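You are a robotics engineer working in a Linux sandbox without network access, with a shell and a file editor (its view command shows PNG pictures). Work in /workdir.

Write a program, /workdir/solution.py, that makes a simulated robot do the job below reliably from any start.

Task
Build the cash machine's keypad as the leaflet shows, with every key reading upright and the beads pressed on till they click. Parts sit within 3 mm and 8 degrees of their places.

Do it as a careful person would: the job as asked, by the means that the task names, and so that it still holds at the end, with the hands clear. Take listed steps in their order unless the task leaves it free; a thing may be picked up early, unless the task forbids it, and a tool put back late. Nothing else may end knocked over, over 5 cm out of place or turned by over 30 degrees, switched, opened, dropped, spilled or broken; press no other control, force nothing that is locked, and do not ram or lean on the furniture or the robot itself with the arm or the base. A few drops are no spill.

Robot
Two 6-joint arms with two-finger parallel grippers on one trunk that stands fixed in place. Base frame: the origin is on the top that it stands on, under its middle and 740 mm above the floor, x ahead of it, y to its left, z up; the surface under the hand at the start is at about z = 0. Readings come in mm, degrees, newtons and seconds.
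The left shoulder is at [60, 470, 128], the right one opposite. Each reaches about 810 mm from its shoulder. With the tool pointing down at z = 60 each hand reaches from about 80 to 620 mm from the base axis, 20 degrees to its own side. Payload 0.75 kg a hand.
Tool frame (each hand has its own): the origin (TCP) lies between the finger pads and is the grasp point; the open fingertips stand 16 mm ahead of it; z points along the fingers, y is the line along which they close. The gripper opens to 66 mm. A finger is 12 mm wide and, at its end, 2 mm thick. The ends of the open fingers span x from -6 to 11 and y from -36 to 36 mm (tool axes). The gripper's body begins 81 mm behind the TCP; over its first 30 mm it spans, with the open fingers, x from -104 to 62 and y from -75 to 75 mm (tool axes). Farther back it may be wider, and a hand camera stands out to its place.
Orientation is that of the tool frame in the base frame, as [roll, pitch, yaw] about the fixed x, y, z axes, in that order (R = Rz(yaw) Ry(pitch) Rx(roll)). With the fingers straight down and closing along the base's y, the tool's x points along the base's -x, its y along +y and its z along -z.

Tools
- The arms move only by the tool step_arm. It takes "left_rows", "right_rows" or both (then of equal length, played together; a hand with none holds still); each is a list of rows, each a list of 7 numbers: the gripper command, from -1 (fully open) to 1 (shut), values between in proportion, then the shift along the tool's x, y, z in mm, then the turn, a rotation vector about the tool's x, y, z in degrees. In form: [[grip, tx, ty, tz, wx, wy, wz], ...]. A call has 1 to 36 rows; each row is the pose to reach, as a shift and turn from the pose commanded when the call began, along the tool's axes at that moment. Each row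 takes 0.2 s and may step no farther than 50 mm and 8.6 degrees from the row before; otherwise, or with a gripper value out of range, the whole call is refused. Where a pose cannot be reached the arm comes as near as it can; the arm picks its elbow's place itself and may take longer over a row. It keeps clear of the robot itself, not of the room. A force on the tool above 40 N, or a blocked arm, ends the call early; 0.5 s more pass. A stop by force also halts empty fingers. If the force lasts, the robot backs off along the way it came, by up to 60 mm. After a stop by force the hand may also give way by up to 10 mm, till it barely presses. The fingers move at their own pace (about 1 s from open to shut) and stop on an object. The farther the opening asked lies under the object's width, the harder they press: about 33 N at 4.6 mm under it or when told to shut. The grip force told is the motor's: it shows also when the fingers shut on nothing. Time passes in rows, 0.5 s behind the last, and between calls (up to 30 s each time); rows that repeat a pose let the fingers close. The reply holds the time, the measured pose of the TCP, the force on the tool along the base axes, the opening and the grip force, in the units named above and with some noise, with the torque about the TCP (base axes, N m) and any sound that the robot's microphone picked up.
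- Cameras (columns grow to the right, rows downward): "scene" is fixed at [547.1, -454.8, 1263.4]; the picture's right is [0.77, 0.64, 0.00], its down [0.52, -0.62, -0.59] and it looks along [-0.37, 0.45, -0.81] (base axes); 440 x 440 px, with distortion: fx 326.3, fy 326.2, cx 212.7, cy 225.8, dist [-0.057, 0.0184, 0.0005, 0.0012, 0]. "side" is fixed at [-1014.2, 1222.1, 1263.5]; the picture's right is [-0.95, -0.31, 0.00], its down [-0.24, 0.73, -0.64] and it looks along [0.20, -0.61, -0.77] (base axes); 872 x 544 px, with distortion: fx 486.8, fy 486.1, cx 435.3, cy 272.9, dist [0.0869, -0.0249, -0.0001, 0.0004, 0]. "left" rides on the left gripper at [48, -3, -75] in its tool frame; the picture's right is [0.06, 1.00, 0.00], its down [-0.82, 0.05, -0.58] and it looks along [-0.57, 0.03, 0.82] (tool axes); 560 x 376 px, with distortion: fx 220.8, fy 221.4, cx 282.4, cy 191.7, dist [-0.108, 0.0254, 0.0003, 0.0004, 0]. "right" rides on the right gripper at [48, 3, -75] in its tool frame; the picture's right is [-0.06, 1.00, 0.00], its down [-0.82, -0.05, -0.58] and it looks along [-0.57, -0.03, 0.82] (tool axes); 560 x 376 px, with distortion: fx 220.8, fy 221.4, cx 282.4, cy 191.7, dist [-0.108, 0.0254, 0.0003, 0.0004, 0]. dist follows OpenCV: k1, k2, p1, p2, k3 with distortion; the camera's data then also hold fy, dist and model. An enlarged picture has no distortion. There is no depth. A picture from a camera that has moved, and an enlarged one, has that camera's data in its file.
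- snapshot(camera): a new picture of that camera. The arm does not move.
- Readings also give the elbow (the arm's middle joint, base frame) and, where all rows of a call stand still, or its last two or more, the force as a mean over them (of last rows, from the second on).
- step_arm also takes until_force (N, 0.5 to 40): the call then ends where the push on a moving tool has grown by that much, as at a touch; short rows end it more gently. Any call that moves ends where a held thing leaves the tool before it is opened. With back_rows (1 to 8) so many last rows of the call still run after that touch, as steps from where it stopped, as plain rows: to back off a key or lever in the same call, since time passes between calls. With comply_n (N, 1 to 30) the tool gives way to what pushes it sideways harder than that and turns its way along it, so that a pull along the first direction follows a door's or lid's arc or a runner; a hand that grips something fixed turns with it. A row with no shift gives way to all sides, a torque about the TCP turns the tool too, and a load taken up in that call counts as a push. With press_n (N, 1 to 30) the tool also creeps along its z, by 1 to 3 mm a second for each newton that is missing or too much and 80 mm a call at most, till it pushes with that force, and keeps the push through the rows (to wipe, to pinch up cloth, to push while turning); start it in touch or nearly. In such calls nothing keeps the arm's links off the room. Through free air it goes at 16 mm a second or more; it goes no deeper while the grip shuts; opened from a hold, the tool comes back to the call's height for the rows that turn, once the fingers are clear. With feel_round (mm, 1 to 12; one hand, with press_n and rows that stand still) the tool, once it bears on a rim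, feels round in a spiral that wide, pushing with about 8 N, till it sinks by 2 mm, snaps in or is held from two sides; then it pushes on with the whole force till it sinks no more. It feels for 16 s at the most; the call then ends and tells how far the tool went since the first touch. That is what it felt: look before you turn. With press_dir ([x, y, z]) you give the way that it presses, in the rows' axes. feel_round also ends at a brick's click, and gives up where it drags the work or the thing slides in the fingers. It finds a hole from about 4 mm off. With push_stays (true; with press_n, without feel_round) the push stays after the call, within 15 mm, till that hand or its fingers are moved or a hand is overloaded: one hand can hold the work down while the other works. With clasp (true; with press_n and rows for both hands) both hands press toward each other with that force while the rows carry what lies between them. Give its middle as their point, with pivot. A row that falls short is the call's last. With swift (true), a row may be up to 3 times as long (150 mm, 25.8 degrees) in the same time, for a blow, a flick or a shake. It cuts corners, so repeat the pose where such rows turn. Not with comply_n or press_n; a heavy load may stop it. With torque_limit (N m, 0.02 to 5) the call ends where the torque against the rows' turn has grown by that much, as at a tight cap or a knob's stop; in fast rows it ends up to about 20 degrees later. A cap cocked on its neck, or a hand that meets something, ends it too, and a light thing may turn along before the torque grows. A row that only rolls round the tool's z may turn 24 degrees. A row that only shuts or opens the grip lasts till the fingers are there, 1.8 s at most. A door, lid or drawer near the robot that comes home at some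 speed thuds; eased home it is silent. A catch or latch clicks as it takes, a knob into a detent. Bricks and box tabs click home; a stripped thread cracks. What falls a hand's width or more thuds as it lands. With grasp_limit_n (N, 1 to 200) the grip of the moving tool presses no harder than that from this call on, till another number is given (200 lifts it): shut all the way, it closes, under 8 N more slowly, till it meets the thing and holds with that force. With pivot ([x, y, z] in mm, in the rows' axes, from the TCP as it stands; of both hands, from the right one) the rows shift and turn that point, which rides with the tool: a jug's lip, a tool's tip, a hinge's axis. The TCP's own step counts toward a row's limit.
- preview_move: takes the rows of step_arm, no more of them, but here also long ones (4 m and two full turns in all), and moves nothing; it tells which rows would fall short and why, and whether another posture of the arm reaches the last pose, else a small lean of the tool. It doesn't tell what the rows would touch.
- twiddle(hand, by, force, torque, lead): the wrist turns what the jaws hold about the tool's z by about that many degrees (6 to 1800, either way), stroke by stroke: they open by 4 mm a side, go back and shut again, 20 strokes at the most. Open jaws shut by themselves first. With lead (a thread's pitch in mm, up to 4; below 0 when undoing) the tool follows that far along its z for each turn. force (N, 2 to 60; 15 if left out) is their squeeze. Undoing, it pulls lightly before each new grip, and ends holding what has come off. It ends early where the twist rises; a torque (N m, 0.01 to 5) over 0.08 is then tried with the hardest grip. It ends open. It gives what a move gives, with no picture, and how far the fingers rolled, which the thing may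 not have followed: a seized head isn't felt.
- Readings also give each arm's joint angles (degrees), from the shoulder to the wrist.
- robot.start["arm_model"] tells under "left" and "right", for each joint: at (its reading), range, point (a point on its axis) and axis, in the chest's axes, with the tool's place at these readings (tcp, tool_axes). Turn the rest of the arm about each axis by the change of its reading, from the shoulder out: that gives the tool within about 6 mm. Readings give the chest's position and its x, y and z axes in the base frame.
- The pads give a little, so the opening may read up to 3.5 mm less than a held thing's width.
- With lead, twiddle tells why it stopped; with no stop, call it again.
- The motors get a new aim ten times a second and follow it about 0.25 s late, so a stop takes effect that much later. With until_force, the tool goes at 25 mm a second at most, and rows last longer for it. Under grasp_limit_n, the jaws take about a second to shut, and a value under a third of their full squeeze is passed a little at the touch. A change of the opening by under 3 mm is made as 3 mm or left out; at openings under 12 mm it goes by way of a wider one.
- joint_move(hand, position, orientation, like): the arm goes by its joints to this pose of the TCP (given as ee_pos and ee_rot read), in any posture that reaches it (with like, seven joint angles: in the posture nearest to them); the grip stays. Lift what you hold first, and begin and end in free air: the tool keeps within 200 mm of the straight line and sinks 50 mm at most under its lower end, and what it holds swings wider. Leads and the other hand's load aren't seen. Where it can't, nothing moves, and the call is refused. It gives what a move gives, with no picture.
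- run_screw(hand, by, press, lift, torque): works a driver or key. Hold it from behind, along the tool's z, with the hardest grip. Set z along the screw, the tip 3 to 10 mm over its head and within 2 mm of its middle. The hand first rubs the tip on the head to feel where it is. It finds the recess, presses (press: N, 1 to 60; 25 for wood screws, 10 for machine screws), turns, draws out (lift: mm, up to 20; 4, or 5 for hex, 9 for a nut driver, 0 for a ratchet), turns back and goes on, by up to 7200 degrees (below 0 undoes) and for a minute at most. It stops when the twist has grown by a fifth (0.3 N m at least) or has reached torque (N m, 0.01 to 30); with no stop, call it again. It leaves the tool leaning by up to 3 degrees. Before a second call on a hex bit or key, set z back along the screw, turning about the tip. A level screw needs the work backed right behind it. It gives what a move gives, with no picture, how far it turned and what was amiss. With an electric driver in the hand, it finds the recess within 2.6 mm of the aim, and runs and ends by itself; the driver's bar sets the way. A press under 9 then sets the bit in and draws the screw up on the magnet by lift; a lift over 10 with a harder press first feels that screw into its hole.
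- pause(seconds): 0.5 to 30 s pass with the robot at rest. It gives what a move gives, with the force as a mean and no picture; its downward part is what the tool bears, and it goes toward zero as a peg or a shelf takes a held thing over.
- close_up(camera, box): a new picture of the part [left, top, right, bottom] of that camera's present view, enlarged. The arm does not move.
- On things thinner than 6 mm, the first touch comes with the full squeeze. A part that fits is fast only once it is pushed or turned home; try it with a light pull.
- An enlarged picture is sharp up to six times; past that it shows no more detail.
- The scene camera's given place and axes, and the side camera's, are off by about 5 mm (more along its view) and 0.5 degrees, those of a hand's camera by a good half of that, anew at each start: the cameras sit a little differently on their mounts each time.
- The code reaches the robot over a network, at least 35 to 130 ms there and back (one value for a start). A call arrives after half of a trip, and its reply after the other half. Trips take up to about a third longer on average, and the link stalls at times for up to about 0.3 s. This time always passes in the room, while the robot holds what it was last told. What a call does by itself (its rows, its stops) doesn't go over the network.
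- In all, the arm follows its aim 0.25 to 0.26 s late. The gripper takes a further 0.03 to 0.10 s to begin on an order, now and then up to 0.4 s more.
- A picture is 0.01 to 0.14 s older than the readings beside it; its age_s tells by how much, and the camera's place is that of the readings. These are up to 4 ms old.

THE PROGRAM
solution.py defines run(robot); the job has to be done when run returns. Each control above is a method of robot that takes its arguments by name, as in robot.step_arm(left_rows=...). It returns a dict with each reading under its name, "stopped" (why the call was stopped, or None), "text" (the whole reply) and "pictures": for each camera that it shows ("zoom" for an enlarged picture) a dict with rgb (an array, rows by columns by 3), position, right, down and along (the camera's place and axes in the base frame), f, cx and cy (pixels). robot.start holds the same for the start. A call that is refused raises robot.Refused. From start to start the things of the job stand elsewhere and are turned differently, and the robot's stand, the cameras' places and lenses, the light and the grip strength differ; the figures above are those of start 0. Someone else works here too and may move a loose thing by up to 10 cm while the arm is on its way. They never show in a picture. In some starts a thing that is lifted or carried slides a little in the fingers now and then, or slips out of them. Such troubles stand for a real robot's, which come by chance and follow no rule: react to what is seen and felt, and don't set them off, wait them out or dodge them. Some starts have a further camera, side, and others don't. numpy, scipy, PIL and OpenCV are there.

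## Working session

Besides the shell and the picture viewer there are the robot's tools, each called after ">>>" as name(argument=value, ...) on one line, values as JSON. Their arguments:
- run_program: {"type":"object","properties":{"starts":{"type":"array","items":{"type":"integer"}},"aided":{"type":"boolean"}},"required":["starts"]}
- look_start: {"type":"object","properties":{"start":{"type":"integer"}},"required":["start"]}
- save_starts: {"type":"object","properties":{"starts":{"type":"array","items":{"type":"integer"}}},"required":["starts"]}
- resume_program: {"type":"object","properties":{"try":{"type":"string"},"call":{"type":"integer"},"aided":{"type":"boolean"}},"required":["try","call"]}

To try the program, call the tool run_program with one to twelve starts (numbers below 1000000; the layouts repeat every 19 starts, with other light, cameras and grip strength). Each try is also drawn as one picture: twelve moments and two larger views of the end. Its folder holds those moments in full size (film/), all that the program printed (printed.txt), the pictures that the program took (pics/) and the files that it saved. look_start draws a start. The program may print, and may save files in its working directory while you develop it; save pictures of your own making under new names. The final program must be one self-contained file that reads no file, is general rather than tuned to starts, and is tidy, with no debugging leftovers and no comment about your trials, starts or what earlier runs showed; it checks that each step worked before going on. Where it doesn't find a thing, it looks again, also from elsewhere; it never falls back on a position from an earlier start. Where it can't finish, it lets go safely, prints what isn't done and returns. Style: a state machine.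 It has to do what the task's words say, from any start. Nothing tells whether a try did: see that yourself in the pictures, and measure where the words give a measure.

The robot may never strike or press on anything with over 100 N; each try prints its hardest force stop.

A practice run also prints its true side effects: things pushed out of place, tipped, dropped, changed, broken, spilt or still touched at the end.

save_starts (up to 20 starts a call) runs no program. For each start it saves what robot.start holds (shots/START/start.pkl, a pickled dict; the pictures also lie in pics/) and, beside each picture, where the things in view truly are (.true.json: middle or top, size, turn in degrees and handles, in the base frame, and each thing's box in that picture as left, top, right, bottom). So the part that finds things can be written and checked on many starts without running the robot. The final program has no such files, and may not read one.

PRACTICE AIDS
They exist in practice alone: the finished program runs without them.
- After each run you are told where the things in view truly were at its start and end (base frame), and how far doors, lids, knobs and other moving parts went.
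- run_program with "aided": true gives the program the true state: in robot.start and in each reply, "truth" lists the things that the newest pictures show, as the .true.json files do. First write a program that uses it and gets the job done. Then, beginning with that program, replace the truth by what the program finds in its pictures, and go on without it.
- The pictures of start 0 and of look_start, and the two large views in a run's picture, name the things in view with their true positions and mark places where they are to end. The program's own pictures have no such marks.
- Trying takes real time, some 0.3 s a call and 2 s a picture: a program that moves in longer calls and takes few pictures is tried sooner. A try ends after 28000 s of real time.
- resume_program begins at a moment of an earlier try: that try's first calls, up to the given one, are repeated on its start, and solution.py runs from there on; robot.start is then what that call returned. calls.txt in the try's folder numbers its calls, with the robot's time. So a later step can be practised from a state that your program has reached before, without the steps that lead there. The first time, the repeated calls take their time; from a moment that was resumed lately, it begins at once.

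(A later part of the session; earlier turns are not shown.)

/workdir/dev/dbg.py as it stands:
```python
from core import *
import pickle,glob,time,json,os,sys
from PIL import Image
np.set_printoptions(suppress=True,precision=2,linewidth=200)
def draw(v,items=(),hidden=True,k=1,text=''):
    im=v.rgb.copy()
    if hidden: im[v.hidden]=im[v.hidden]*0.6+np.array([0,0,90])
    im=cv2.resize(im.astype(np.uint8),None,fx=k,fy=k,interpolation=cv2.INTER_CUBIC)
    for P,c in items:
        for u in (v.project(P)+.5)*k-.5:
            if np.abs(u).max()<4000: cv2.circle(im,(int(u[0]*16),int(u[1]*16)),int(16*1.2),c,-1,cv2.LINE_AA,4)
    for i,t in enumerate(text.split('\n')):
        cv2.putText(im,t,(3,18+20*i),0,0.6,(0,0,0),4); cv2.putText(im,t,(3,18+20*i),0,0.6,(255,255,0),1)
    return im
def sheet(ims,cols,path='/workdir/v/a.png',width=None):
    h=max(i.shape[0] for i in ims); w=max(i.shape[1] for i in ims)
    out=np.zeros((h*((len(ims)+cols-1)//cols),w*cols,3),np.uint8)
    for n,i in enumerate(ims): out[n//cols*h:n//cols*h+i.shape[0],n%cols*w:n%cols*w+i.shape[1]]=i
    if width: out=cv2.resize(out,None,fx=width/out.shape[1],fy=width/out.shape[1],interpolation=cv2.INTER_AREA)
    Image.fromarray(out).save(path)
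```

>>> run_program(starts=[854,855,856,857,858,859,860,861,862,863,864,865])

```text
start 854: the program ran to its end; ended at 1217 s after 862 calls; force stops 0; side effects: none; picture: runs/041_start854/film.png
truly, at the start (base frame, mm): push switch middle [508.0, -11.0, 11.0], turned -83.0 degrees; spring stick middle [407.0, 215.0, 16.0], turned -90.0 degrees; key frame middle [400.0, -265.0, 23.0], turned -90.0 degrees; number one key middle [250.0, 167.0, 19.0], turned -111.0 degrees; number two key middle [216.0, -83.0, 19.0], turned 136.0 degrees; number three key middle [277.0, 283.0, 19.0], turned 65.0 degrees; number four key middle [480.0, 317.0, 19.0], turned 31.0 degrees; number five key middle [241.0, -302.0, 19.0], turned -93.0 degrees; number six key middle [305.0, 358.0, 19.0], turned 81.0 degrees; number seven key middle [140.0, -59.0, 11.0], turned -58.0 degrees; number eight key middle [493.0, 259.0, 19.0], turned 136.0 degrees; number nine key middle [521.0, 20.0, 13.0], turned 79.0 degrees; cancel key middle [357.0, 269.0, 19.0], turned 38.0 degrees; confirm key middle [248.0, -382.0, 19.0], turned -109.0 degrees; red bead middle [440.0, 161.0, 16.0], turned 118.0 degrees; red bead middle [487.0, 188.0, 16.0], turned 0.0 degrees
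truly, at the end (base frame, mm): push switch middle [298.0, -66.0, 22.0], turned -180.0 degrees; spring stick middle [329.0, -66.0, 22.0], turned -90.0 degrees; key frame middle [331.0, -11.0, 35.0], turned -90.0 degrees; number one key middle [369.0, 56.0, 43.0], turned -90.0 degrees; number two key middle [369.0, 18.0, 43.0], turned -90.0 degrees; number three key middle [368.0, -21.0, 43.0], turned -90.0 degrees; number four key middle [331.0, 56.0, 43.0], turned -90.0 degrees; number five key middle [331.0, 18.0, 43.0], turned -90.0 degrees; number six key middle [330.0, -20.0, 43.0], turned -90.0 degrees; number seven key middle [293.0, 56.0, 43.0], turned -90.0 degrees; number eight key middle [293.0, 18.0, 43.0], turned -90.0 degrees; number nine key middle [293.0, -20.0, 43.0], turned -90.0 degrees; cancel key middle [362.0, -66.0, 41.0], turned -90.0 degrees; confirm key middle [305.0, -66.0, 41.0], turned -90.0 degrees; red bead middle [268.0, 80.0, 46.0], turned -67.0 degrees; red bead middle [330.0, -102.0, 46.0], turned -139.0 degrees
Trouble at 3: the fingers did not close on the key
Trouble at 3: the fingers did not close on the key
The keypad is built.

start 855: the program ran to its end; ended at 1309 s after 918 calls; force stops 0; side effects: none; picture: runs/041_start855/film.png
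truly, at the start (base frame, mm): push switch middle [336.0, 220.0, 16.0], turned -101.0 degrees; spring stick middle [425.0, 252.0, 23.0], turned -102.0 degrees; key frame middle [350.0, -215.0, 23.0], turned -90.0 degrees; number one key middle [205.0, 401.0, 19.0], turned 33.0 degrees; number two key middle [103.0, 18.0, 11.0], turned -165.0 degrees; number three key middle [172.0, 67.0, 19.0], turned 1.0 degrees; number four key middle [458.0, 322.0, 15.0], turned 127.0 degrees; number five key middle [229.0, -210.0, 19.0], turned 42.0 degrees; number six key middle [142.0, 141.0, 13.0], turned 78.0 degrees; number seven key middle [94.0, -117.0, 11.0], turned -172.0 degrees; number eight key middle [331.0, 387.0, 19.0], turned -135.0 degrees; number nine key middle [399.0, 56.0, 19.0], turned 159.0 degrees; cancel key middle [418.0, 418.0, 19.0], turned 44.0 degrees; confirm key middle [169.0, -251.0, 19.0], turned 87.0 degrees; red bead middle [406.0, 205.0, 16.0], turned 13.0 degrees; red bead middle [410.0, 0.0, 16.0], turned 53.0 degrees
truly, at the end (base frame, mm): push switch middle [249.0, -17.0, 22.0], turned 180.0 degrees; spring stick middle [279.0, -16.0, 22.0], turned -90.0 degrees; key frame middle [281.0, 40.0, 35.0], turned -90.0 degrees; number one key middle [319.0, 107.0, 43.0], turned -91.0 degrees; number two key middle [320.0, 68.0, 43.0], turned -90.0 degrees; number three key middle [319.0, 31.0, 43.0], turned -90.0 degrees; number four key middle [282.0, 107.0, 43.0], turned -90.0 degrees; number five key middle [282.0, 68.0, 43.0], turned -90.0 degrees; number six key middle [281.0, 31.0, 43.0], turned -90.0 degrees; number seven key middle [244.0, 106.0, 43.0], turned -90.0 degrees; number eight key middle [244.0, 69.0, 43.0], turned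 -90.0 degrees; number nine key middle [243.0, 31.0, 43.0], turned -90.0 degrees; cancel key middle [313.0, -16.0, 41.0], turned -90.0 degrees; confirm key middle [257.0, -16.0, 41.0], turned -90.0 degrees; red bead middle [343.0, 130.0, 46.0], turned 23.0 degrees; red bead middle [281.0, -52.0, 46.0], turned 38.0 degrees
The keypad is built.

start 856: the simulator could not run this start; take another

start 857: the program ran to its end; ended at 1643 s after 1129 calls; force stops 0; side effects: none; picture: runs/041_start857/film.png
truly, at the start (base frame, mm): push switch middle [429.0, 1.0, 16.0], turned 124.0 degrees; spring stick middle [342.0, 183.0, 16.0], turned -174.0 degrees; key frame middle [350.0, -315.0, 23.0], turned -90.0 degrees; number one key middle [287.0, 205.0, 19.0], turned 48.0 degrees; number three key middle [275.0, 74.0, 19.0], turned 90.0 degrees; number four key middle [276.0, 356.0, 13.0], turned 159.0 degrees; number five key middle [144.0, -329.0, 13.0], turned -104.0 degrees; number six key middle [138.0, 233.0, 13.0], turned -87.0 degrees; number seven key middle [142.0, -220.0, 13.0], turned -106.0 degrees; number eight key middle [360.0, 377.0, 11.0], turned -18.0 degrees; number nine key middle [459.0, 148.0, 14.0], turned -98.0 degrees; cancel key middle [443.0, 273.0, 19.0], turned 52.0 degrees; confirm key middle [229.0, -424.0, 19.0], turned 71.0 degrees; red bead middle [454.0, -189.0, 8.0], turned -128.0 degrees; red bead middle [415.0, -141.0, 16.0], turned -44.0 degrees; red bead middle [442.0, -92.0, 16.0], turned 72.0 degrees
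truly, at the end (base frame, mm): push switch middle [248.0, -115.0, 22.0], turned 90.0 degrees; spring stick middle [279.0, -115.0, 22.0], turned -90.0 degrees; key frame middle [280.0, -60.0, 35.0], turned -90.0 degrees; number one key middle [319.0, 7.0, 43.0], turned -90.0 degrees; number two key middle [318.0, -31.0, 43.0], turned -90.0 degrees; number three key middle [319.0, -69.0, 43.0], turned -90.0 degrees; number four key middle [281.0, 7.0, 43.0], turned -90.0 degrees; number five key middle [281.0, -31.0, 43.0], turned -90.0 degrees; number six key middle [281.0, -69.0, 43.0], turned -90.0 degrees; number seven key middle [242.0, 7.0, 43.0], turned -90.0 degrees; number eight key middle [243.0, -31.0, 43.0], turned -90.0 degrees; number nine key middle [243.0, -70.0, 43.0], turned -90.0 degrees; cancel key middle [312.0, -115.0, 41.0], turned -90.0 degrees; confirm key middle [255.0, -116.0, 41.0], turned -90.0 degrees; red bead middle [280.0, -152.0, 46.0], turned -112.0 degrees; red bead middle [218.0, 31.0, 46.0], turned 82.0 degrees
The keypad is built.

start 858: the program ran to its end; ended at 1210 s after 849 calls; force stops 0; side effects: none; picture: runs/041_start858/film.png
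truly, at the start (base frame, mm): push switch middle [458.0, -4.0, 16.0], turned -109.0 degrees; spring stick middle [407.0, 115.0, 16.0], turned -90.0 degrees; key frame middle [400.0, -365.0, 23.0], turned -90.0 degrees; number one key middle [518.0, 147.0, 13.0], turned 160.0 degrees; number two key middle [137.0, -241.0, 11.0], turned -2.0 degrees; number three key middle [220.0, 55.0, 19.0], turned -172.0 degrees; number four key middle [438.0, 179.0, 19.0], turned -139.0 degrees; number five key middle [270.0, -385.0, 19.0], turned -87.0 degrees; number six key middle [269.0, 164.0, 19.0], turned 20.0 degrees; number seven key middle [139.0, -182.0, 11.0], turned 50.0 degrees; number eight key middle [346.0, 184.0, 19.0], turned 133.0 degrees; number nine key middle [373.0, 70.0, 19.0], turned 84.0 degrees; cancel key middle [211.0, -52.0, 18.0], turned 87.0 degrees; confirm key middle [233.0, -433.0, 19.0], turned 77.0 degrees; red bead middle [514.0, -114.0, 8.0], turned -96.0 degrees; red bead middle [444.0, -128.0, 16.0], turned -139.0 degrees
truly, at the end (base frame, mm): push switch middle [298.0, -166.0, 22.0], turned 179.0 degrees; spring stick middle [328.0, -166.0, 22.0], turned -90.0 degrees; key frame middle [329.0, -111.0, 35.0], turned -90.0 degrees; number one key middle [368.0, -44.0, 43.0], turned -91.0 degrees; number two key middle [368.0, -83.0, 43.0], turned -90.0 degrees; number three key middle [368.0, -120.0, 43.0], turned -90.0 degrees; number four key middle [330.0, -44.0, 43.0], turned -90.0 degrees; number five key middle [330.0, -82.0, 43.0], turned -90.0 degrees; number six key middle [329.0, -121.0, 43.0], turned -90.0 degrees; number seven key middle [291.0, -44.0, 43.0], turned -90.0 degrees; number eight key middle [291.0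, -83.0, 43.0], turned -90.0 degrees; number nine key middle [291.0, -120.0, 43.0], turned -90.0 degrees; cancel key middle [360.0, -167.0, 41.0], turned -90.0 degrees; confirm key middle [304.0, -167.0, 41.0], turned -90.0 degrees; red bead middle [330.0, -202.0, 46.0], turned -64.0 degrees; red bead middle [392.0, -20.0, 46.0], turned -157.0 degrees
The keypad is built.

start 859: the program ran to its end; ended at 1269 s after 845 calls; force stops 0; side effects: none; picture: runs/041_start859/film.png
truly, at the start (base frame, mm): push switch middle [441.0, 75.0, 16.0], turned 81.0 degrees; spring stick middle [407.0, 115.0, 16.0], turned -90.0 degrees; key frame middle [400.0, -365.0, 23.0], turned -90.0 degrees; number one key middle [240.0, 276.0, 19.0], turned 61.0 degrees; number three key middle [332.0, 45.0, 19.0], turned -4.0 degrees; number four key middle [333.0, 261.0, 19.0], turned 80.0 degrees; number five key middle [225.0, -387.0, 19.0], turned -112.0 degrees; number six key middle [399.0, 194.0, 19.0], turned -87.0 degrees; number seven key middle [166.0, -241.0, 11.0], turned -68.0 degrees; number eight key middle [465.0, 187.0, 19.0], turned 116.0 degrees; number nine key middle [453.0, 0.0, 19.0], turned 129.0 degrees; cancel key middle [311.0, 108.0, 19.0], turned -176.0 degrees; confirm key middle [234.0, -444.0, 19.0], turned -62.0 degrees; red bead middle [449.0, -211.0, 16.0], turned -119.0 degrees; red bead middle [516.0, -151.0, 8.0], turned 92.0 degrees; keypad base middle [330.0, -110.0, 29.0], turned -90.0 degrees
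truly, at the end (base frame, mm): push switch middle [299.0, -165.0, 22.0], turned -1.0 degrees; spring stick middle [329.0, -165.0, 22.0], turned -90.0 degrees; key frame middle [330.0, -110.0, 35.0], turned -90.0 degrees; number one key middle [368.0, -44.0, 43.0], turned -90.0 degrees; number two key middle [367.0, -82.0, 43.0], turned -90.0 degrees; number three key middle [367.0, -120.0, 43.0], turned -90.0 degrees; number four key middle [329.0, -44.0, 43.0], turned -90.0 degrees; number five key middle [330.0, -82.0, 43.0], turned -90.0 degrees; number six key middle [329.0, -120.0, 43.0], turned -90.0 degrees; number seven key middle [292.0, -44.0, 43.0], turned -90.0 degrees; number eight key middle [292.0, -82.0, 43.0], turned -90.0 degrees; number nine key middle [292.0, -120.0, 43.0], turned -90.0 degrees; cancel key middle [360.0, -167.0, 41.0], turned -90.0 degrees; confirm key middle [305.0, -167.0, 41.0], turned -90.0 degrees; red bead middle [393.0, -19.0, 46.0], turned -171.0 degrees; red bead middle [331.0, -201.0, 46.0], turned 22.0 degrees
The keypad is built.

start 860: the simulator could not run this start; take another

start 861: the program ran to its end; ended at 1187 s after 892 calls; force stops 0; side effects: none; picture: runs/041_start861/film.png
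truly, at the start (base frame, mm): push switch middle [359.0, 163.0, 16.0], turned -92.0 degrees; spring stick middle [357.0, 215.0, 16.0], turned -90.0 degrees; key frame middle [350.0, -265.0, 23.0], turned -90.0 degrees; number one key middle [287.0, 374.0, 19.0], turned -84.0 degrees; number two key middle [154.0, -227.0, 15.0], turned -90.0 degrees; number three key middle [228.0, 391.0, 16.0], turned 155.0 degrees; number four key middle [151.0, 150.0, 15.0], turned -161.0 degrees; number five key middle [233.0, -278.0, 19.0], turned -60.0 degrees; number six key middle [149.0, 215.0, 14.0], turned -38.0 degrees; number seven key middle [122.0, -129.0, 11.0], turned -148.0 degrees; number eight key middle [364.0, 394.0, 15.0], turned 110.0 degrees; number nine key middle [290.0, 155.0, 19.0], turned -76.0 degrees; cancel key middle [438.0, 353.0, 19.0], turned 101.0 degrees; confirm key middle [190.0, -362.0, 19.0], turned -140.0 degrees; red bead middle [441.0, 187.0, 16.0], turned 173.0 degrees; red bead middle [444.0, -8.0, 16.0], turned -30.0 degrees
truly, at the end (base frame, mm): spring stick middle [279.0, -65.0, 22.0], turned -90.0 degrees; key frame middle [280.0, -10.0, 35.0], turned -90.0 degrees; number one key middle [318.0, 57.0, 43.0], turned -90.0 degrees; number two key middle [318.0, 19.0, 43.0], turned -90.0 degrees; number three key middle [318.0, -20.0, 43.0], turned -90.0 degrees; number four key middle [280.0, 57.0, 43.0], turned -90.0 degrees; number five key middle [280.0, 19.0, 43.0], turned -90.0 degrees; number six key middle [280.0, -19.0, 43.0], turned -90.0 degrees; number seven key middle [243.0, 57.0, 43.0], turned -90.0 degrees; number eight key middle [243.0, 18.0, 43.0], turned -90.0 degrees; number nine key middle [242.0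, -20.0, 43.0], turned -90.0 degrees; cancel key middle [311.0, -65.0, 41.0], turned -90.0 degrees; confirm key middle [256.0, -66.0, 41.0], turned -90.0 degrees; red bead middle [343.0, 80.0, 46.0], turned -112.0 degrees; red bead middle [280.0, -102.0, 46.0], turned 54.0 degrees; red bead middle [219.0, 80.0, 46.0], turned -84.0 degrees
The keypad is built.

start 862: the program ran to its end; ended at 1084 s after 771 calls; force stops 0; side effects: none; picture: runs/041_start862/film.png
truly, at the start (base frame, mm): push switch middle [484.0, -167.0, 16.0], turned 130.0 degrees; spring stick middle [498.0, 70.0, 16.0], turned 163.0 degrees; key frame middle [400.0, -365.0, 23.0], turned -90.0 degrees; number one key middle [393.0, 128.0, 19.0], turned 4.0 degrees; number three key middle [205.0, 167.0, 15.0], turned 16.0 degrees; number four key middle [407.0, 230.0, 19.0], turned 113.0 degrees; number five key middle [266.0, -446.0, 19.0], turned 42.0 degrees; number six key middle [456.0, 185.0, 19.0], turned -50.0 degrees; number seven key middle [67.0, -132.0, 11.0], turned -152.0 degrees; number eight key middle [209.0, 83.0, 17.0], turned -131.0 degrees; number nine key middle [446.0, -233.0, 19.0], turned 73.0 degrees; cancel key middle [238.0, 287.0, 17.0], turned 164.0 degrees; confirm key middle [204.0, -478.0, 16.0], turned -150.0 degrees; red bead middle [351.0, 47.0, 16.0], turned 140.0 degrees; red bead middle [487.0, -100.0, 16.0], turned 86.0 degrees; red bead middle [484.0, -8.0, 16.0], turned -164.0 degrees
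truly, at the end (base frame, mm): push switch middle [299.0, -165.0, 22.0], turned 90.0 degrees; spring stick middle [329.0, -165.0, 22.0], turned -90.0 degrees; key frame middle [331.0, -109.0, 35.0], turned -90.0 degrees; number one key middle [369.0, -43.0, 43.0], turned -90.0 degrees; number two key middle [369.0, -81.0, 43.0], turned -90.0 degrees; number three key middle [369.0, -119.0, 43.0], turned -90.0 degrees; number four key middle [331.0, -43.0, 43.0], turned -90.0 degrees; number five key middle [331.0, -80.0, 43.0], turned -90.0 degrees; number six key middle [331.0, -118.0, 43.0], turned -90.0 degrees; number seven key middle [293.0, -42.0, 43.0], turned -90.0 degrees; number eight key middle [292.0, -80.0, 43.0], turned -90.0 degrees; number nine key middle [293.0, -119.0, 43.0], turned -90.0 degrees; cancel key middle [362.0, -166.0, 41.0], turned -90.0 degrees; confirm key middle [306.0, -164.0, 41.0], turned -90.0 degrees; red bead middle [268.0, -19.0, 46.0], turned 111.0 degrees; red bead middle [392.0, -19.0, 46.0], turned 144.0 degrees
The keypad is built.

start 863: the program ran to its end; ended at 1309 s after 896 calls; force stops 0; side effects: none; picture: runs/041_start863/film.png
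truly, at the start (base frame, mm): push switch middle [509.0, 51.0, 11.0], turned -163.0 degrees; spring stick middle [449.0, -13.0, 16.0], turned -2.0 degrees; key frame middle [400.0, -365.0, 23.0], turned -90.0 degrees; number one key middle [325.0, 186.0, 19.0], turned 82.0 degrees; number two key middle [252.0, -250.0, 19.0], turned 68.0 degrees; number three key middle [490.0, 217.0, 19.0], turned -137.0 degrees; number four key middle [236.0, 129.0, 19.0], turned 98.0 degrees; number five key middle [231.0, -346.0, 19.0], turned -92.0 degrees; number six key middle [191.0, 52.0, 13.0], turned 6.0 degrees; number seven key middle [141.0, -304.0, 11.0], turned 16.0 degrees; number eight key middle [261.0, 238.0, 19.0], turned 41.0 degrees; number nine key middle [520.0, -88.0, 13.0], turned -12.0 degrees; cancel key middle [378.0, 245.0, 19.0], turned 0.0 degrees; confirm key middle [209.0, -441.0, 17.0], turned -81.0 degrees; red bead middle [508.0, -178.0, 8.0], turned -148.0 degrees; red bead middle [465.0, -210.0, 16.0], turned -167.0 degrees
truly, at the end (base frame, mm): push switch middle [298.0, -166.0, 22.0], turned 0.0 degrees; spring stick middle [328.0, -166.0, 22.0], turned -90.0 degrees; key frame middle [331.0, -110.0, 35.0], turned -90.0 degrees; number one key middle [369.0, -44.0, 43.0], turned -90.0 degrees; number two key middle [369.0, -82.0, 43.0], turned -90.0 degrees; number three key middle [369.0, -120.0, 43.0], turned -90.0 degrees; number four key middle [331.0, -43.0, 43.0], turned -90.0 degrees; number five key middle [331.0, -81.0, 43.0], turned -90.0 degrees; number six key middle [332.0, -119.0, 43.0], turned -90.0 degrees; number seven key middle [293.0, -43.0, 43.0], turned -90.0 degrees; number eight key middle [293.0, -82.0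, 43.0], turned -90.0 degrees; number nine key middle [293.0, -120.0, 43.0], turned -90.0 degrees; cancel key middle [362.0, -166.0, 41.0], turned -90.0 degrees; confirm key middle [306.0, -167.0, 41.0], turned -90.0 degrees; red bead middle [330.0, -202.0, 46.0], turned 97.0 degrees; red bead middle [392.0, -20.0, 46.0], turned -55.0 degrees
The keypad is built.

start 864: the simulator could not run this start; take another

start 865: the program ran to its end; ended at 1237 s after 876 calls; force stops 0; side effects: none; picture: runs/041_start865/film.png
truly, at the start (base frame, mm): push switch middle [513.0, 101.0, 10.0], turned -106.0 degrees; spring stick middle [442.0, 194.0, 16.0], turned -96.0 degrees; key frame middle [400.0, -215.0, 23.0], turned -90.0 degrees; number one key middle [367.0, 425.0, 19.0], turned 176.0 degrees; number two key middle [282.0, -128.0, 19.0], turned 68.0 degrees; number three key middle [273.0, 183.0, 19.0], turned 38.0 degrees; number four key middle [306.0, 293.0, 19.0], turned 25.0 degrees; number five key middle [202.0, -221.0, 14.0], turned -95.0 degrees; number six key middle [312.0, 379.0, 19.0], turned 99.0 degrees; number seven key middle [150.0, -1.0, 11.0], turned -28.0 degrees; number eight key middle [221.0, 319.0, 19.0], turned -53.0 degrees; number nine key middle [520.0, 28.0, 13.0], turned -8.0 degrees; cancel key middle [254.0, 405.0, 19.0], turned 147.0 degrees; confirm key middle [248.0, -317.0, 19.0], turned -128.0 degrees; red bead middle [433.0, -81.0, 16.0], turned 135.0 degrees; red bead middle [504.0, -134.0, 8.0], turned -3.0 degrees
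truly, at the end (base frame, mm): push switch middle [298.0, -15.0, 22.0], turned 0.0 degrees; spring stick middle [329.0, -15.0, 22.0], turned -90.0 degrees; key frame middle [330.0, 41.0, 35.0], turned -90.0 degrees; number one key middle [369.0, 106.0, 43.0], turned -90.0 degrees; number two key middle [368.0, 68.0, 43.0], turned -90.0 degrees; number three key middle [368.0, 30.0, 43.0], turned -90.0 degrees; number four key middle [330.0, 107.0, 43.0], turned -90.0 degrees; number five key middle [330.0, 69.0, 43.0], turned -90.0 degrees; number six key middle [330.0, 31.0, 43.0], turned -90.0 degrees; number seven key middle [292.0, 107.0, 43.0], turned -90.0 degrees; number eight key middle [292.0, 69.0, 43.0], turned -90.0 degrees; number nine key middle [292.0, 31.0, 43.0], turned -90.0 degrees; cancel key middle [360.0, -14.0, 41.0], turned -90.0 degrees; confirm key middle [304.0, -15.0, 41.0], turned -90.0 degrees; red bead middle [269.0, 131.0, 46.0], turned 112.0 degrees; red bead middle [330.0, -52.0, 46.0], turned 19.0 degrees
Trouble at frame: the fingers sit too low on the frame
Trouble at bead 2: the fingers sit too low on the bead
The keypad is built.
```

```bash
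cd /workdir; cmp solution.py /tmp/solution_041.py && echo same; wc solution.py; ls runs | tail -15; cat /tmp/t5.py | head -60
```

```text
same
  2768  16916 138849 solution.py
040_start847
040_start848
040_start849
040_start850
040_start851
040_start852
041_start854
041_start855
041_start857
041_start858
041_start859
041_start861
041_start862
041_start863
041_start865
exec(open('/tmp/t3.py').read().split("ims,names=")[0])
ims,names=[],[]
def add(f,run): ims.append(np.array(Image.open(f[:-5]+'.png').convert('RGB'))); names.append(run[-3:]+' '+f.split('/')[-1][:-5])
def hit(j,z):
    p=np.array(j['position']); a=np.array(j['along'])+np.array(j['right'])*(280-j['cx'])/j['f']+np.array(j['down'])*(188-j['cy'])/j['f']; return (p+a*(z-p[2])/a[2])[:2]
for run in ('040_start844',):
    fs=pics(run); J=[json.load(open(f)) for f in fs]
    ks=[i for i in range(len(fs)) if 'zoom' in fs[i] and int(fs[i].split('/')[-1].split('_')[0])<270 and np.linalg.norm(hit(J[i],24)-(298,-166))<30]
    add(fs[ks[-1]],run)
run='040_start848'; fs=pics(run); J=[json.load(open(f)) for f in fs]
out=[]
for f,j in zip(fs,J):
    n=int(f.split('/')[-1].split('_')[0])
    if 'zoom' in f and (n<330 or 700<n<1000): 
        h=hit(j,16)
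        if not out or np.linalg.norm(h-out[-1][1])>16: out.append([n,h,1])
        else: out[-1][2]+=1
print(' '.join('%d:(%d,%d)x%d'%(n,*h,c) for n,h,c in out))
devlog.sheet(ims,1,480,names=names)
```

>>> run_program(starts=[866,867,868,869,870,871,872,873,874,875,876,877])

```text
start 866: the simulator could not run this start; take another

start 867: the program ran to its end; ended at 1260 s after 871 calls; force stops 0; side effects: none; picture: runs/042_start867/film.png
truly, at the start (base frame, mm): push switch middle [474.0, -188.0, 16.0], turned 159.0 degrees; spring stick middle [407.0, 115.0, 16.0], turned -90.0 degrees; key frame middle [400.0, -365.0, 23.0], turned -90.0 degrees; number one key middle [502.0, 167.0, 16.0], turned -32.0 degrees; number two key middle [128.0, -173.0, 11.0], turned -97.0 degrees; number three key middle [271.0, 251.0, 19.0], turned -174.0 degrees; number four key middle [351.0, 154.0, 19.0], turned 82.0 degrees; number five key middle [193.0, -466.0, 13.0], turned -87.0 degrees; number six key middle [441.0, 276.0, 19.0], turned 6.0 degrees; number seven key middle [205.0, -332.0, 15.0], turned 60.0 degrees; number eight key middle [277.0, 58.0, 19.0], turned -147.0 degrees; number nine key middle [355.0, 67.0, 19.0], turned -164.0 degrees; cancel key middle [322.0, 234.0, 19.0], turned -162.0 degrees; confirm key middle [265.0, -336.0, 19.0], turned -179.0 degrees; red bead middle [484.0, 67.0, 16.0], turned -89.0 degrees; red bead middle [451.0, 57.0, 16.0], turned 46.0 degrees
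truly, at the end (base frame, mm): push switch middle [298.0, -166.0, 22.0], turned 90.0 degrees; spring stick middle [329.0, -166.0, 22.0], turned -90.0 degrees; key frame middle [331.0, -110.0, 35.0], turned -90.0 degrees; number one key middle [369.0, -44.0, 43.0], turned -90.0 degrees; number two key middle [369.0, -82.0, 43.0], turned -90.0 degrees; number three key middle [368.0, -120.0, 43.0], turned -90.0 degrees; number four key middle [331.0, -44.0, 43.0], turned -90.0 degrees; number five key middle [330.0, -82.0, 43.0], turned -90.0 degrees; number six key middle [331.0, -120.0, 43.0], turned -90.0 degrees; number seven key middle [292.0, -44.0, 43.0], turned -90.0 degrees; number eight key middle [292.0, -82.0, 43.0], turned -89.0 degrees; number nine key middle [293.0, -119.0, 43.0], turned -90.0 degrees; cancel key middle [362.0, -166.0, 41.0], turned -90.0 degrees; confirm key middle [306.0, -166.0, 41.0], turned -90.0 degrees; red bead middle [330.0, -201.0, 46.0], turned 143.0 degrees; red bead middle [392.0, -19.0, 46.0], turned 62.0 degrees
Trouble at 7: a move of the right arm was cut short
The keypad is built.

start 868: the simulator could not run this start; take another

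start 869: the simulator could not run this start; take another

start 870: the program ran to its end; ended at 1072 s after 720 calls; force stops 0; side effects: none; picture: runs/042_start870/film.png
truly, at the start (base frame, mm): push switch middle [508.0, 143.0, 11.0], turned -72.0 degrees; spring stick middle [407.0, 165.0, 16.0], turned -90.0 degrees; key frame middle [400.0, -315.0, 23.0], turned -90.0 degrees; number one key middle [441.0, 303.0, 19.0], turned -90.0 degrees; number two key middle [149.0, -125.0, 11.0], turned -19.0 degrees; number three key middle [228.0, 251.0, 19.0], turned 128.0 degrees; number four key middle [389.0, 298.0, 19.0], turned 102.0 degrees; number five key middle [327.0, -445.0, 19.0], turned 167.0 degrees; number six key middle [297.0, 323.0, 19.0], turned -146.0 degrees; number seven key middle [201.0, -156.0, 11.0], turned 90.0 degrees; number eight key middle [219.0, 79.0, 19.0], turned 60.0 degrees; number nine key middle [451.0, 117.0, 19.0], turned 109.0 degrees; cancel key middle [298.0, 231.0, 19.0], turned 130.0 degrees; confirm key middle [199.0, -373.0, 16.0], turned -72.0 degrees; red bead middle [430.0, 51.0, 16.0], turned 122.0 degrees; red bead middle [446.0, -88.0, 16.0], turned -149.0 degrees
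truly, at the end (base frame, mm): spring stick middle [329.0, -116.0, 22.0], turned -90.0 degrees; key frame middle [331.0, -59.0, 35.0], turned -90.0 degrees; number one key middle [369.0, 7.0, 43.0], turned -90.0 degrees; number two key middle [369.0, -32.0, 43.0], turned -90.0 degrees; number three key middle [370.0, -69.0, 43.0], turned -90.0 degrees; number four key middle [332.0, 7.0, 43.0], turned -90.0 degrees; number five key middle [331.0, -32.0, 43.0], turned -90.0 degrees; number six key middle [331.0, -69.0, 43.0], turned -90.0 degrees; number seven key middle [294.0, 7.0, 43.0], turned -90.0 degrees; number eight key middle [293.0, -31.0, 43.0], turned -90.0 degrees; number nine key middle [293.0, -69.0, 43.0], turned -90.0 degrees; cancel key middle [362.0, -115.0, 41.0], turned -90.0 degrees; confirm key middle [305.0, -116.0, 41.0], turned -90.0 degrees; red bead middle [392.0, 30.0, 46.0], turned 10.0 degrees; red bead middle [268.0, 30.0, 46.0], turned -116.0 degrees; red bead middle [330.0, -152.0, 46.0], turned -69.0 degrees
The keypad is built.

start 871: the simulator could not run this start; take another

start 872: the program ran to its end; ended at 1099 s after 800 calls; force stops 0; side effects: none; picture: runs/042_start872/film.png
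truly, at the start (base frame, mm): push switch middle [403.0, -45.0, 16.0], turned 149.0 degrees; spring stick middle [357.0, 215.0, 16.0], turned -90.0 degrees; key frame middle [350.0, -265.0, 23.0], turned -90.0 degrees; number one key middle [182.0, 125.0, 19.0], turned 48.0 degrees; number two key middle [241.0, -155.0, 19.0], turned 106.0 degrees; number three key middle [158.0, 199.0, 16.0], turned 134.0 degrees; number four key middle [224.0, 283.0, 19.0], turned -176.0 degrees; number five key middle [187.0, -312.0, 19.0], turned -59.0 degrees; number six key middle [204.0, 359.0, 19.0], turned 110.0 degrees; number seven key middle [94.0, -88.0, 11.0], turned -55.0 degrees; number eight key middle [253.0, 365.0, 19.0], turned -49.0 degrees; number nine key middle [322.0, 146.0, 19.0], turned 159.0 degrees; cancel key middle [158.0, 311.0, 17.0], turned 78.0 degrees; confirm key middle [162.0, -250.0, 18.0], turned -91.0 degrees; red bead middle [383.0, -87.0, 16.0], turned -20.0 degrees; red bead middle [467.0, 67.0, 8.0], turned 96.0 degrees
truly, at the end (base frame, mm): push switch middle [247.0, -66.0, 22.0], turned 90.0 degrees; spring stick middle [278.0, -66.0, 22.0], turned -90.0 degrees; key frame middle [279.0, -9.0, 35.0], turned -90.0 degrees; number one key middle [318.0, 56.0, 43.0], turned -90.0 degrees; number two key middle [318.0, 18.0, 43.0], turned -90.0 degrees; number three key middle [317.0, -20.0, 43.0], turned -90.0 degrees; number four key middle [280.0, 56.0, 43.0], turned -90.0 degrees; number five key middle [280.0, 18.0, 43.0], turned -90.0 degrees; number six key middle [279.0, -19.0, 43.0], turned -90.0 degrees; number seven key middle [242.0, 57.0, 43.0], turned -90.0 degrees; number eight key middle [242.0, 19.0, 43.0],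 turned -90.0 degrees; number nine key middle [241.0, -18.0, 43.0], turned -90.0 degrees; cancel key middle [309.0, -64.0, 41.0], turned -90.0 degrees; confirm key middle [254.0, -65.0, 41.0], turned -90.0 degrees; red bead middle [342.0, 80.0, 46.0], turned -96.0 degrees; red bead middle [279.0, -102.0, 46.0], turned -159.0 degrees
The keypad is built.

start 873: the simulator could not run this start; take another

start 874: the program ran to its end; ended at 1193 s after 879 calls; force stops 0; side effects: none; picture: runs/042_start874/film.png
truly, at the start (base frame, mm): push switch middle [336.0, 220.0, 16.0], turned -101.0 degrees; spring stick middle [425.0, 252.0, 23.0], turned -102.0 degrees; key frame middle [350.0, -215.0, 23.0], turned -90.0 degrees; number one key middle [205.0, 401.0, 19.0], turned 33.0 degrees; number two key middle [103.0, 18.0, 11.0], turned -165.0 degrees; number three key middle [172.0, 67.0, 19.0], turned 1.0 degrees; number four key middle [458.0, 322.0, 15.0], turned 127.0 degrees; number five key middle [229.0, -210.0, 19.0], turned 42.0 degrees; number six key middle [142.0, 141.0, 13.0], turned 78.0 degrees; number eight key middle [331.0, 387.0, 19.0], turned -135.0 degrees; number nine key middle [399.0, 56.0, 19.0], turned 159.0 degrees; cancel key middle [418.0, 418.0, 19.0], turned 44.0 degrees; confirm key middle [169.0, -251.0, 19.0], turned 87.0 degrees; red bead middle [406.0, 205.0, 16.0], turned 13.0 degrees; red bead middle [403.0, -72.0, 16.0], turned 109.0 degrees; folded red t-shirt middle [310.0, -503.0, 31.0], turned -89.0 degrees
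truly, at the end (base frame, mm): push switch middle [248.0, -16.0, 22.0], turned -180.0 degrees; spring stick middle [279.0, -15.0, 22.0], turned -90.0 degrees; key frame middle [280.0, 41.0, 35.0], turned -90.0 degrees; number one key middle [319.0, 106.0, 43.0], turned -90.0 degrees; number two key middle [319.0, 68.0, 43.0], turned -90.0 degrees; number three key middle [318.0, 30.0, 43.0], turned -90.0 degrees; number four key middle [280.0, 106.0, 43.0], turned -90.0 degrees; number five key middle [281.0, 68.0, 43.0], turned -90.0 degrees; number six key middle [280.0, 30.0, 43.0], turned -90.0 degrees; number eight key middle [243.0, 68.0, 43.0], turned -90.0 degrees; number nine key middle [242.0, 30.0, 43.0], turned -90.0 degrees; cancel key middle [311.0, -16.0, 41.0], turned -90.0 degrees; confirm key middle [255.0, -16.0, 41.0], turned -90.0 degrees; red bead middle [342.0, 130.0, 46.0], turned 159.0 degrees; red bead middle [280.0, -52.0, 46.0], turned 100.0 degrees; folded red t-shirt middle [310.0, -503.0, 31.0], turned -89.0 degrees
The keypad is built.

start 875: the simulator could not run this start; take another

start 876: the program ran to its end; ended at 1743 s after 1255 calls; force stops 0; side effects: none; picture: runs/042_start876/film.png
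truly, at the start (base frame, mm): push switch middle [429.0, 1.0, 16.0], turned 124.0 degrees; spring stick middle [342.0, 183.0, 16.0], turned -174.0 degrees; key frame middle [350.0, -315.0, 23.0], turned -90.0 degrees; number one key middle [287.0, 205.0, 19.0], turned 48.0 degrees; number two key middle [88.0, -91.0, 11.0], turned 79.0 degrees; number three key middle [275.0, 74.0, 19.0], turned 90.0 degrees; number four key middle [276.0, 356.0, 13.0], turned 159.0 degrees; number five key middle [144.0, -329.0, 13.0], turned -104.0 degrees; number six key middle [138.0, 233.0, 13.0], turned -87.0 degrees; number seven key middle [143.0, -220.0, 13.0], turned -106.0 degrees; number eight key middle [360.0, 377.0, 11.0], turned -18.0 degrees; number nine key middle [459.0, 148.0, 14.0], turned -98.0 degrees; cancel key middle [443.0, 273.0, 19.0], turned 52.0 degrees; confirm key middle [229.0, -424.0, 19.0], turned 71.0 degrees; red bead middle [454.0, -189.0, 8.0], turned -128.0 degrees; red bead middle [415.0, -141.0, 16.0], turned -44.0 degrees
truly, at the end (base frame, mm): push switch middle [248.0, -115.0, 22.0], turned 0.0 degrees; spring stick middle [279.0, -115.0, 22.0], turned -90.0 degrees; key frame middle [281.0, -59.0, 35.0], turned -90.0 degrees; number one key middle [319.0, 7.0, 43.0], turned -90.0 degrees; number two key middle [319.0, -31.0, 43.0], turned -90.0 degrees; number three key middle [319.0, -69.0, 43.0], turned -90.0 degrees; number four key middle [281.0, 7.0, 43.0], turned -90.0 degrees; number five key middle [281.0, -31.0, 43.0], turned -90.0 degrees; number six key middle [280.0, -69.0, 43.0], turned -90.0 degrees; number seven key middle [242.0, 6.0, 43.0], turned -90.0 degrees; number eight key middle [243.0, -32.0, 43.0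], turned -90.0 degrees; number nine key middle [242.0, -69.0, 43.0], turned -90.0 degrees; cancel key middle [312.0, -115.0, 41.0], turned -90.0 degrees; confirm key middle [257.0, -115.0, 41.0], turned -90.0 degrees; red bead middle [280.0, -152.0, 46.0], turned -112.0 degrees; red bead middle [218.0, 31.0, 46.0], turned -172.0 degrees
The keypad is built.

start 877: the program ran to its end; ended at 1487 s after 1012 calls; force stops 0; side effects: none; picture: runs/042_start877/film.png
truly, at the start (base frame, mm): push switch middle [458.0, -4.0, 16.0], turned -109.0 degrees; spring stick middle [406.0, 115.0, 16.0], turned -90.0 degrees; key frame middle [400.0, -365.0, 23.0], turned -90.0 degrees; number one key middle [518.0, 147.0, 13.0], turned 160.0 degrees; number two key middle [138.0, -241.0, 11.0], turned -2.0 degrees; number three key middle [220.0, 55.0, 19.0], turned -172.0 degrees; number four key middle [438.0, 179.0, 19.0], turned -139.0 degrees; number five key middle [270.0, -385.0, 19.0], turned -87.0 degrees; number six key middle [269.0, 164.0, 19.0], turned 20.0 degrees; number seven key middle [139.0, -182.0, 11.0], turned 50.0 degrees; number eight key middle [346.0, 184.0, 19.0], turned 133.0 degrees; number nine key middle [373.0, 70.0, 19.0], turned 84.0 degrees; cancel key middle [211.0, -52.0, 18.0], turned 87.0 degrees; confirm key middle [233.0, -433.0, 19.0], turned 78.0 degrees; red bead middle [514.0, -114.0, 8.0], turned -96.0 degrees; red bead middle [444.0, -128.0, 16.0], turned -139.0 degrees
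truly, at the end (base frame, mm): push switch middle [298.0, -166.0, 22.0], turned 90.0 degrees; spring stick middle [328.0, -166.0, 22.0], turned -90.0 degrees; key frame middle [330.0, -110.0, 35.0], turned -90.0 degrees; number one key middle [367.0, -45.0, 43.0], turned -90.0 degrees; number two key middle [367.0, -83.0, 43.0], turned -90.0 degrees; number three key middle [368.0, -121.0, 43.0], turned -90.0 degrees; number four key middle [329.0, -44.0, 43.0], turned -90.0 degrees; number five key middle [329.0, -82.0, 43.0], turned -90.0 degrees; number six key middle [329.0, -121.0, 43.0], turned -90.0 degrees; number seven key middle [291.0, -44.0, 43.0], turned -90.0 degrees; number eight key middle [291.0, -81.0, 43.0], turned -90.0 degrees; number nine key middle [291.0, -119.0, 43.0], turned -90.0 degrees; cancel key middle [360.0, -166.0, 41.0], turned -90.0 degrees; confirm key middle [305.0, -167.0, 41.0], turned -90.0 degrees; red bead middle [330.0, -202.0, 46.0], turned -144.0 degrees; red bead middle [392.0, -20.0, 46.0], turned -65.0 degrees
The keypad is built.
```

```bash
cd /workdir; cat /tmp/t3.py | head -30; ls runs/042_start874; ls runs/042_start874/film; ls runs/042_start870/pics | wc -l; cat runs/042_start8*/printed.txt
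```

```text
import json,glob,numpy as np,sys
sys.path.insert(0,'/workdir/dev')
from PIL import Image
import devlog
def pics(run):
    fs=[f for f in glob.glob('/workdir/runs/%s/pics/*.json'%run) if 'true' not in f]
    return sorted(fs,key=lambda f:int(f.split('/')[-1].split('_')[0]))
def miss(j,p):
    d=np.array(p)-j['position']; a=np.array(j['along']); return np.linalg.norm(d-a*(d@a))
ims,names=[],[]
for run,(xb,yb) in {'039_start831':(330,-110),'040_start844':(330,-110),'040_start849':(330,-110),'040_start851':(330,-60)}.items():
    fs=pics(run); J=[json.load(open(f)) for f in fs]
    rack=next(i for i,(f,j) in enumerate(zip(fs,J)) if 'zoom' in f and np.hypot(j['position'][0]-xb-70,j['position'][1]-yb+255)<90 and j['f']<260 and i>60)
    k=max(i for i in range(rack) if 'zoom' in fs[i] and miss(J[i],(xb+32,yb-56,22))<25)
    ims.append(np.array(Image.open(fs[k-1][:-5]+'.png').convert('RGB'))); names.append(run+' '+fs[k-1].split('/')[-1])
devlog.sheet(ims,2,560,names=names)
for run in ('040_start848','040_start849','040_start847','039_start831'):
    fs=pics(run); seq=''.join('z' if 'zoom' in f else 's' for f in fs)
    import re
    print(run,[(fs[m.start()].split('/')[-1],len(m[0])) for m in re.finditer('s{14,}',seq)],len(fs))
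calls.txt
film
film.png
pics
printed.txt
solution.py
00_0s.png
01_35s.png
02_83s.png
03_131s.png
04_192s.png
05_274s.png
06_423s.png
07_581s.png
08_755s.png
09_883s.png
10_1032s.png
11_1193s.png
532
Trouble at 7: a move of the right arm was cut short
The keypad is built.
The keypad is built.
The keypad is built.
The keypad is built.
The keypad is built.
The keypad is built.
```

View /workdir/runs/042_start874/film.png

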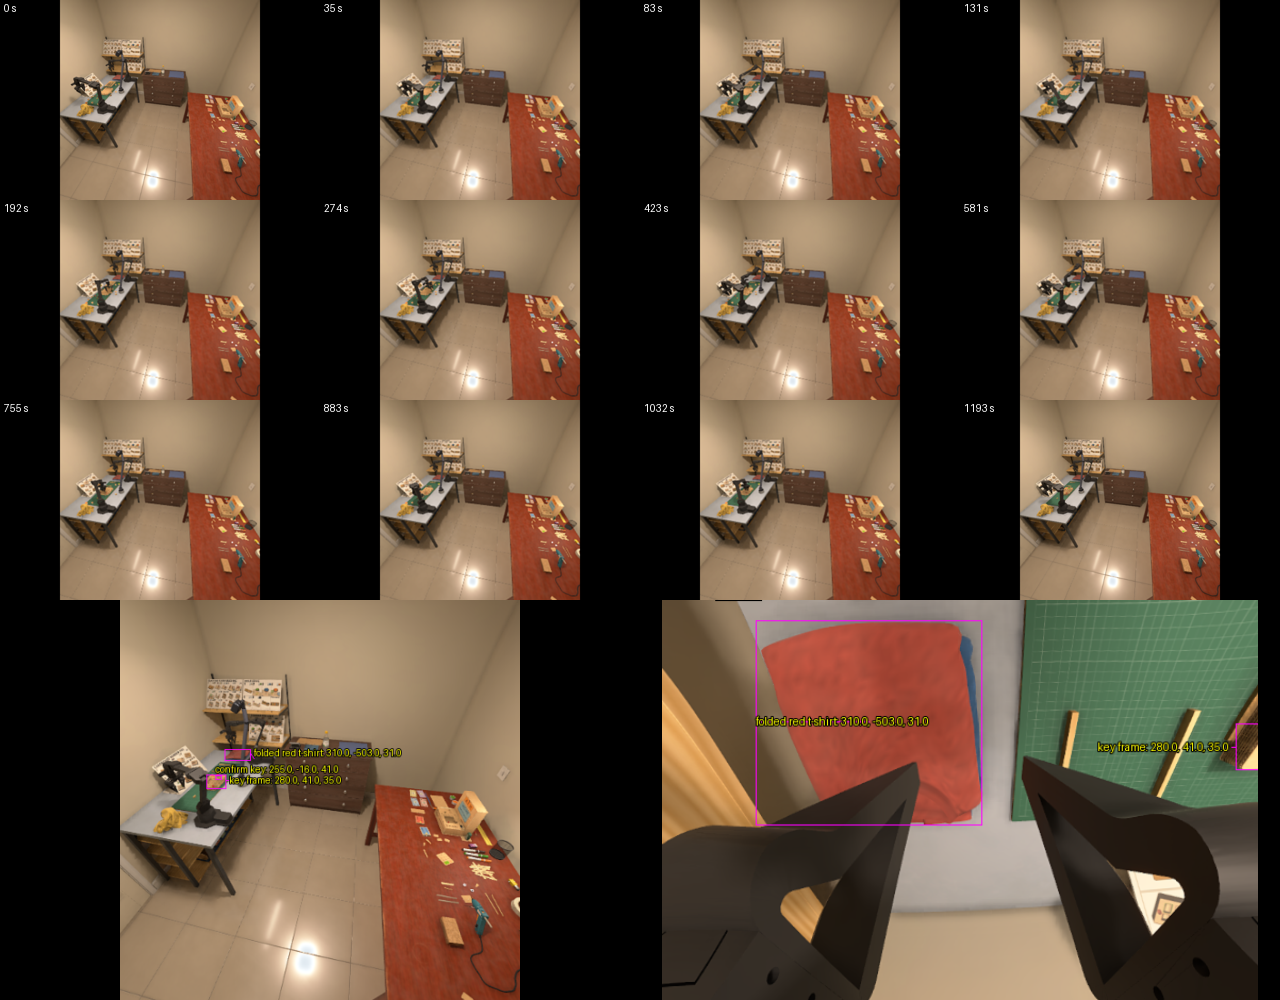

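```bash
cd /workdir; sed -n 1,40p dev/devlog.py | grep -n "def sheet" -A22; for r in 042_start874 042_start870; do ls runs/$r/pics/*.png | sed 's/.*\///' | sort -n | tail -8 | tr '\n' ' '; echo; done; grep -n "def state_inspect\|def inspect\|def final\|def verify" -A3 solution.py | head -30; grep -n "^def run" -A25 solution.py
```

```text
27:def sheet(ims,cols,width,out='/workdir/v/a.png',names=None):
28-    ims=[cv2.resize(np.ascontiguousarray(i),(width,width*i.shape[0]//i.shape[1]),interpolation=cv2.INTER_AREA) for i in ims]
29-    for i,n in zip(ims,names or []): cv2.putText(i,str(n),(3,12),0,0.4,(255,255,0),1,cv2.LINE_AA)
30-    h=max(i.shape[0] for i in ims); S=np.zeros((h*-(-len(ims)//cols),width*cols,3),np.uint8)
31-    for k,i in enumerate(ims): S[k//cols*h:k//cols*h+i.shape[0],k%cols*width:(k%cols+1)*width]=i
32-    cv2.imwrite(out,S[...,::-1])
33-class Wrap:
34-    def __init__(s,r): s.r=r; s.start=r.start; s.Refused=r.Refused
35-    def __getattr__(s,n):
36-        def f(**k):
37-            D.calls+=1; r=getattr(s.r,n)(**k); D.t=r.get('time',D.t)
38-            if r.get('stopped'): log('   STOPPED',r['stopped'])
39-            snd=[l for l in r['text'].split('\n') if 'sound' in l.lower() or 'heard' in l.lower()]
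40-            if snd: log('   SOUND',snd)
927_left.png 928_zoom.png 929_left.png 930_zoom.png 932_left.png 933_zoom.png 934_left.png 935_zoom.png 
768_right.png 769_zoom.png 770_right.png 771_zoom.png 773_right.png 774_zoom.png 775_right.png 776_zoom.png 
2160:    def inspect_leads(self):
2161-        """Looks closely at each unexplained patch until no part is missing or in doubt."""
2162-        visited = []
2163-        while set(self.missing(True)) - {"frame"}:
--
2173:    def inspect_keypad(self):
2174-        """Looks all over the base for parts that have fallen on it."""
2175-        grid = [apply(self.bench.base, (x, y, 12)) for x, y in ((35, -60), (-35, -60), (-35, 0), (35, 0), (35, 60), (-35, 60))]
2176-        for point in self.red_spots + grid:
2767:def run(robot):
2768-    Job(robot).run()
```

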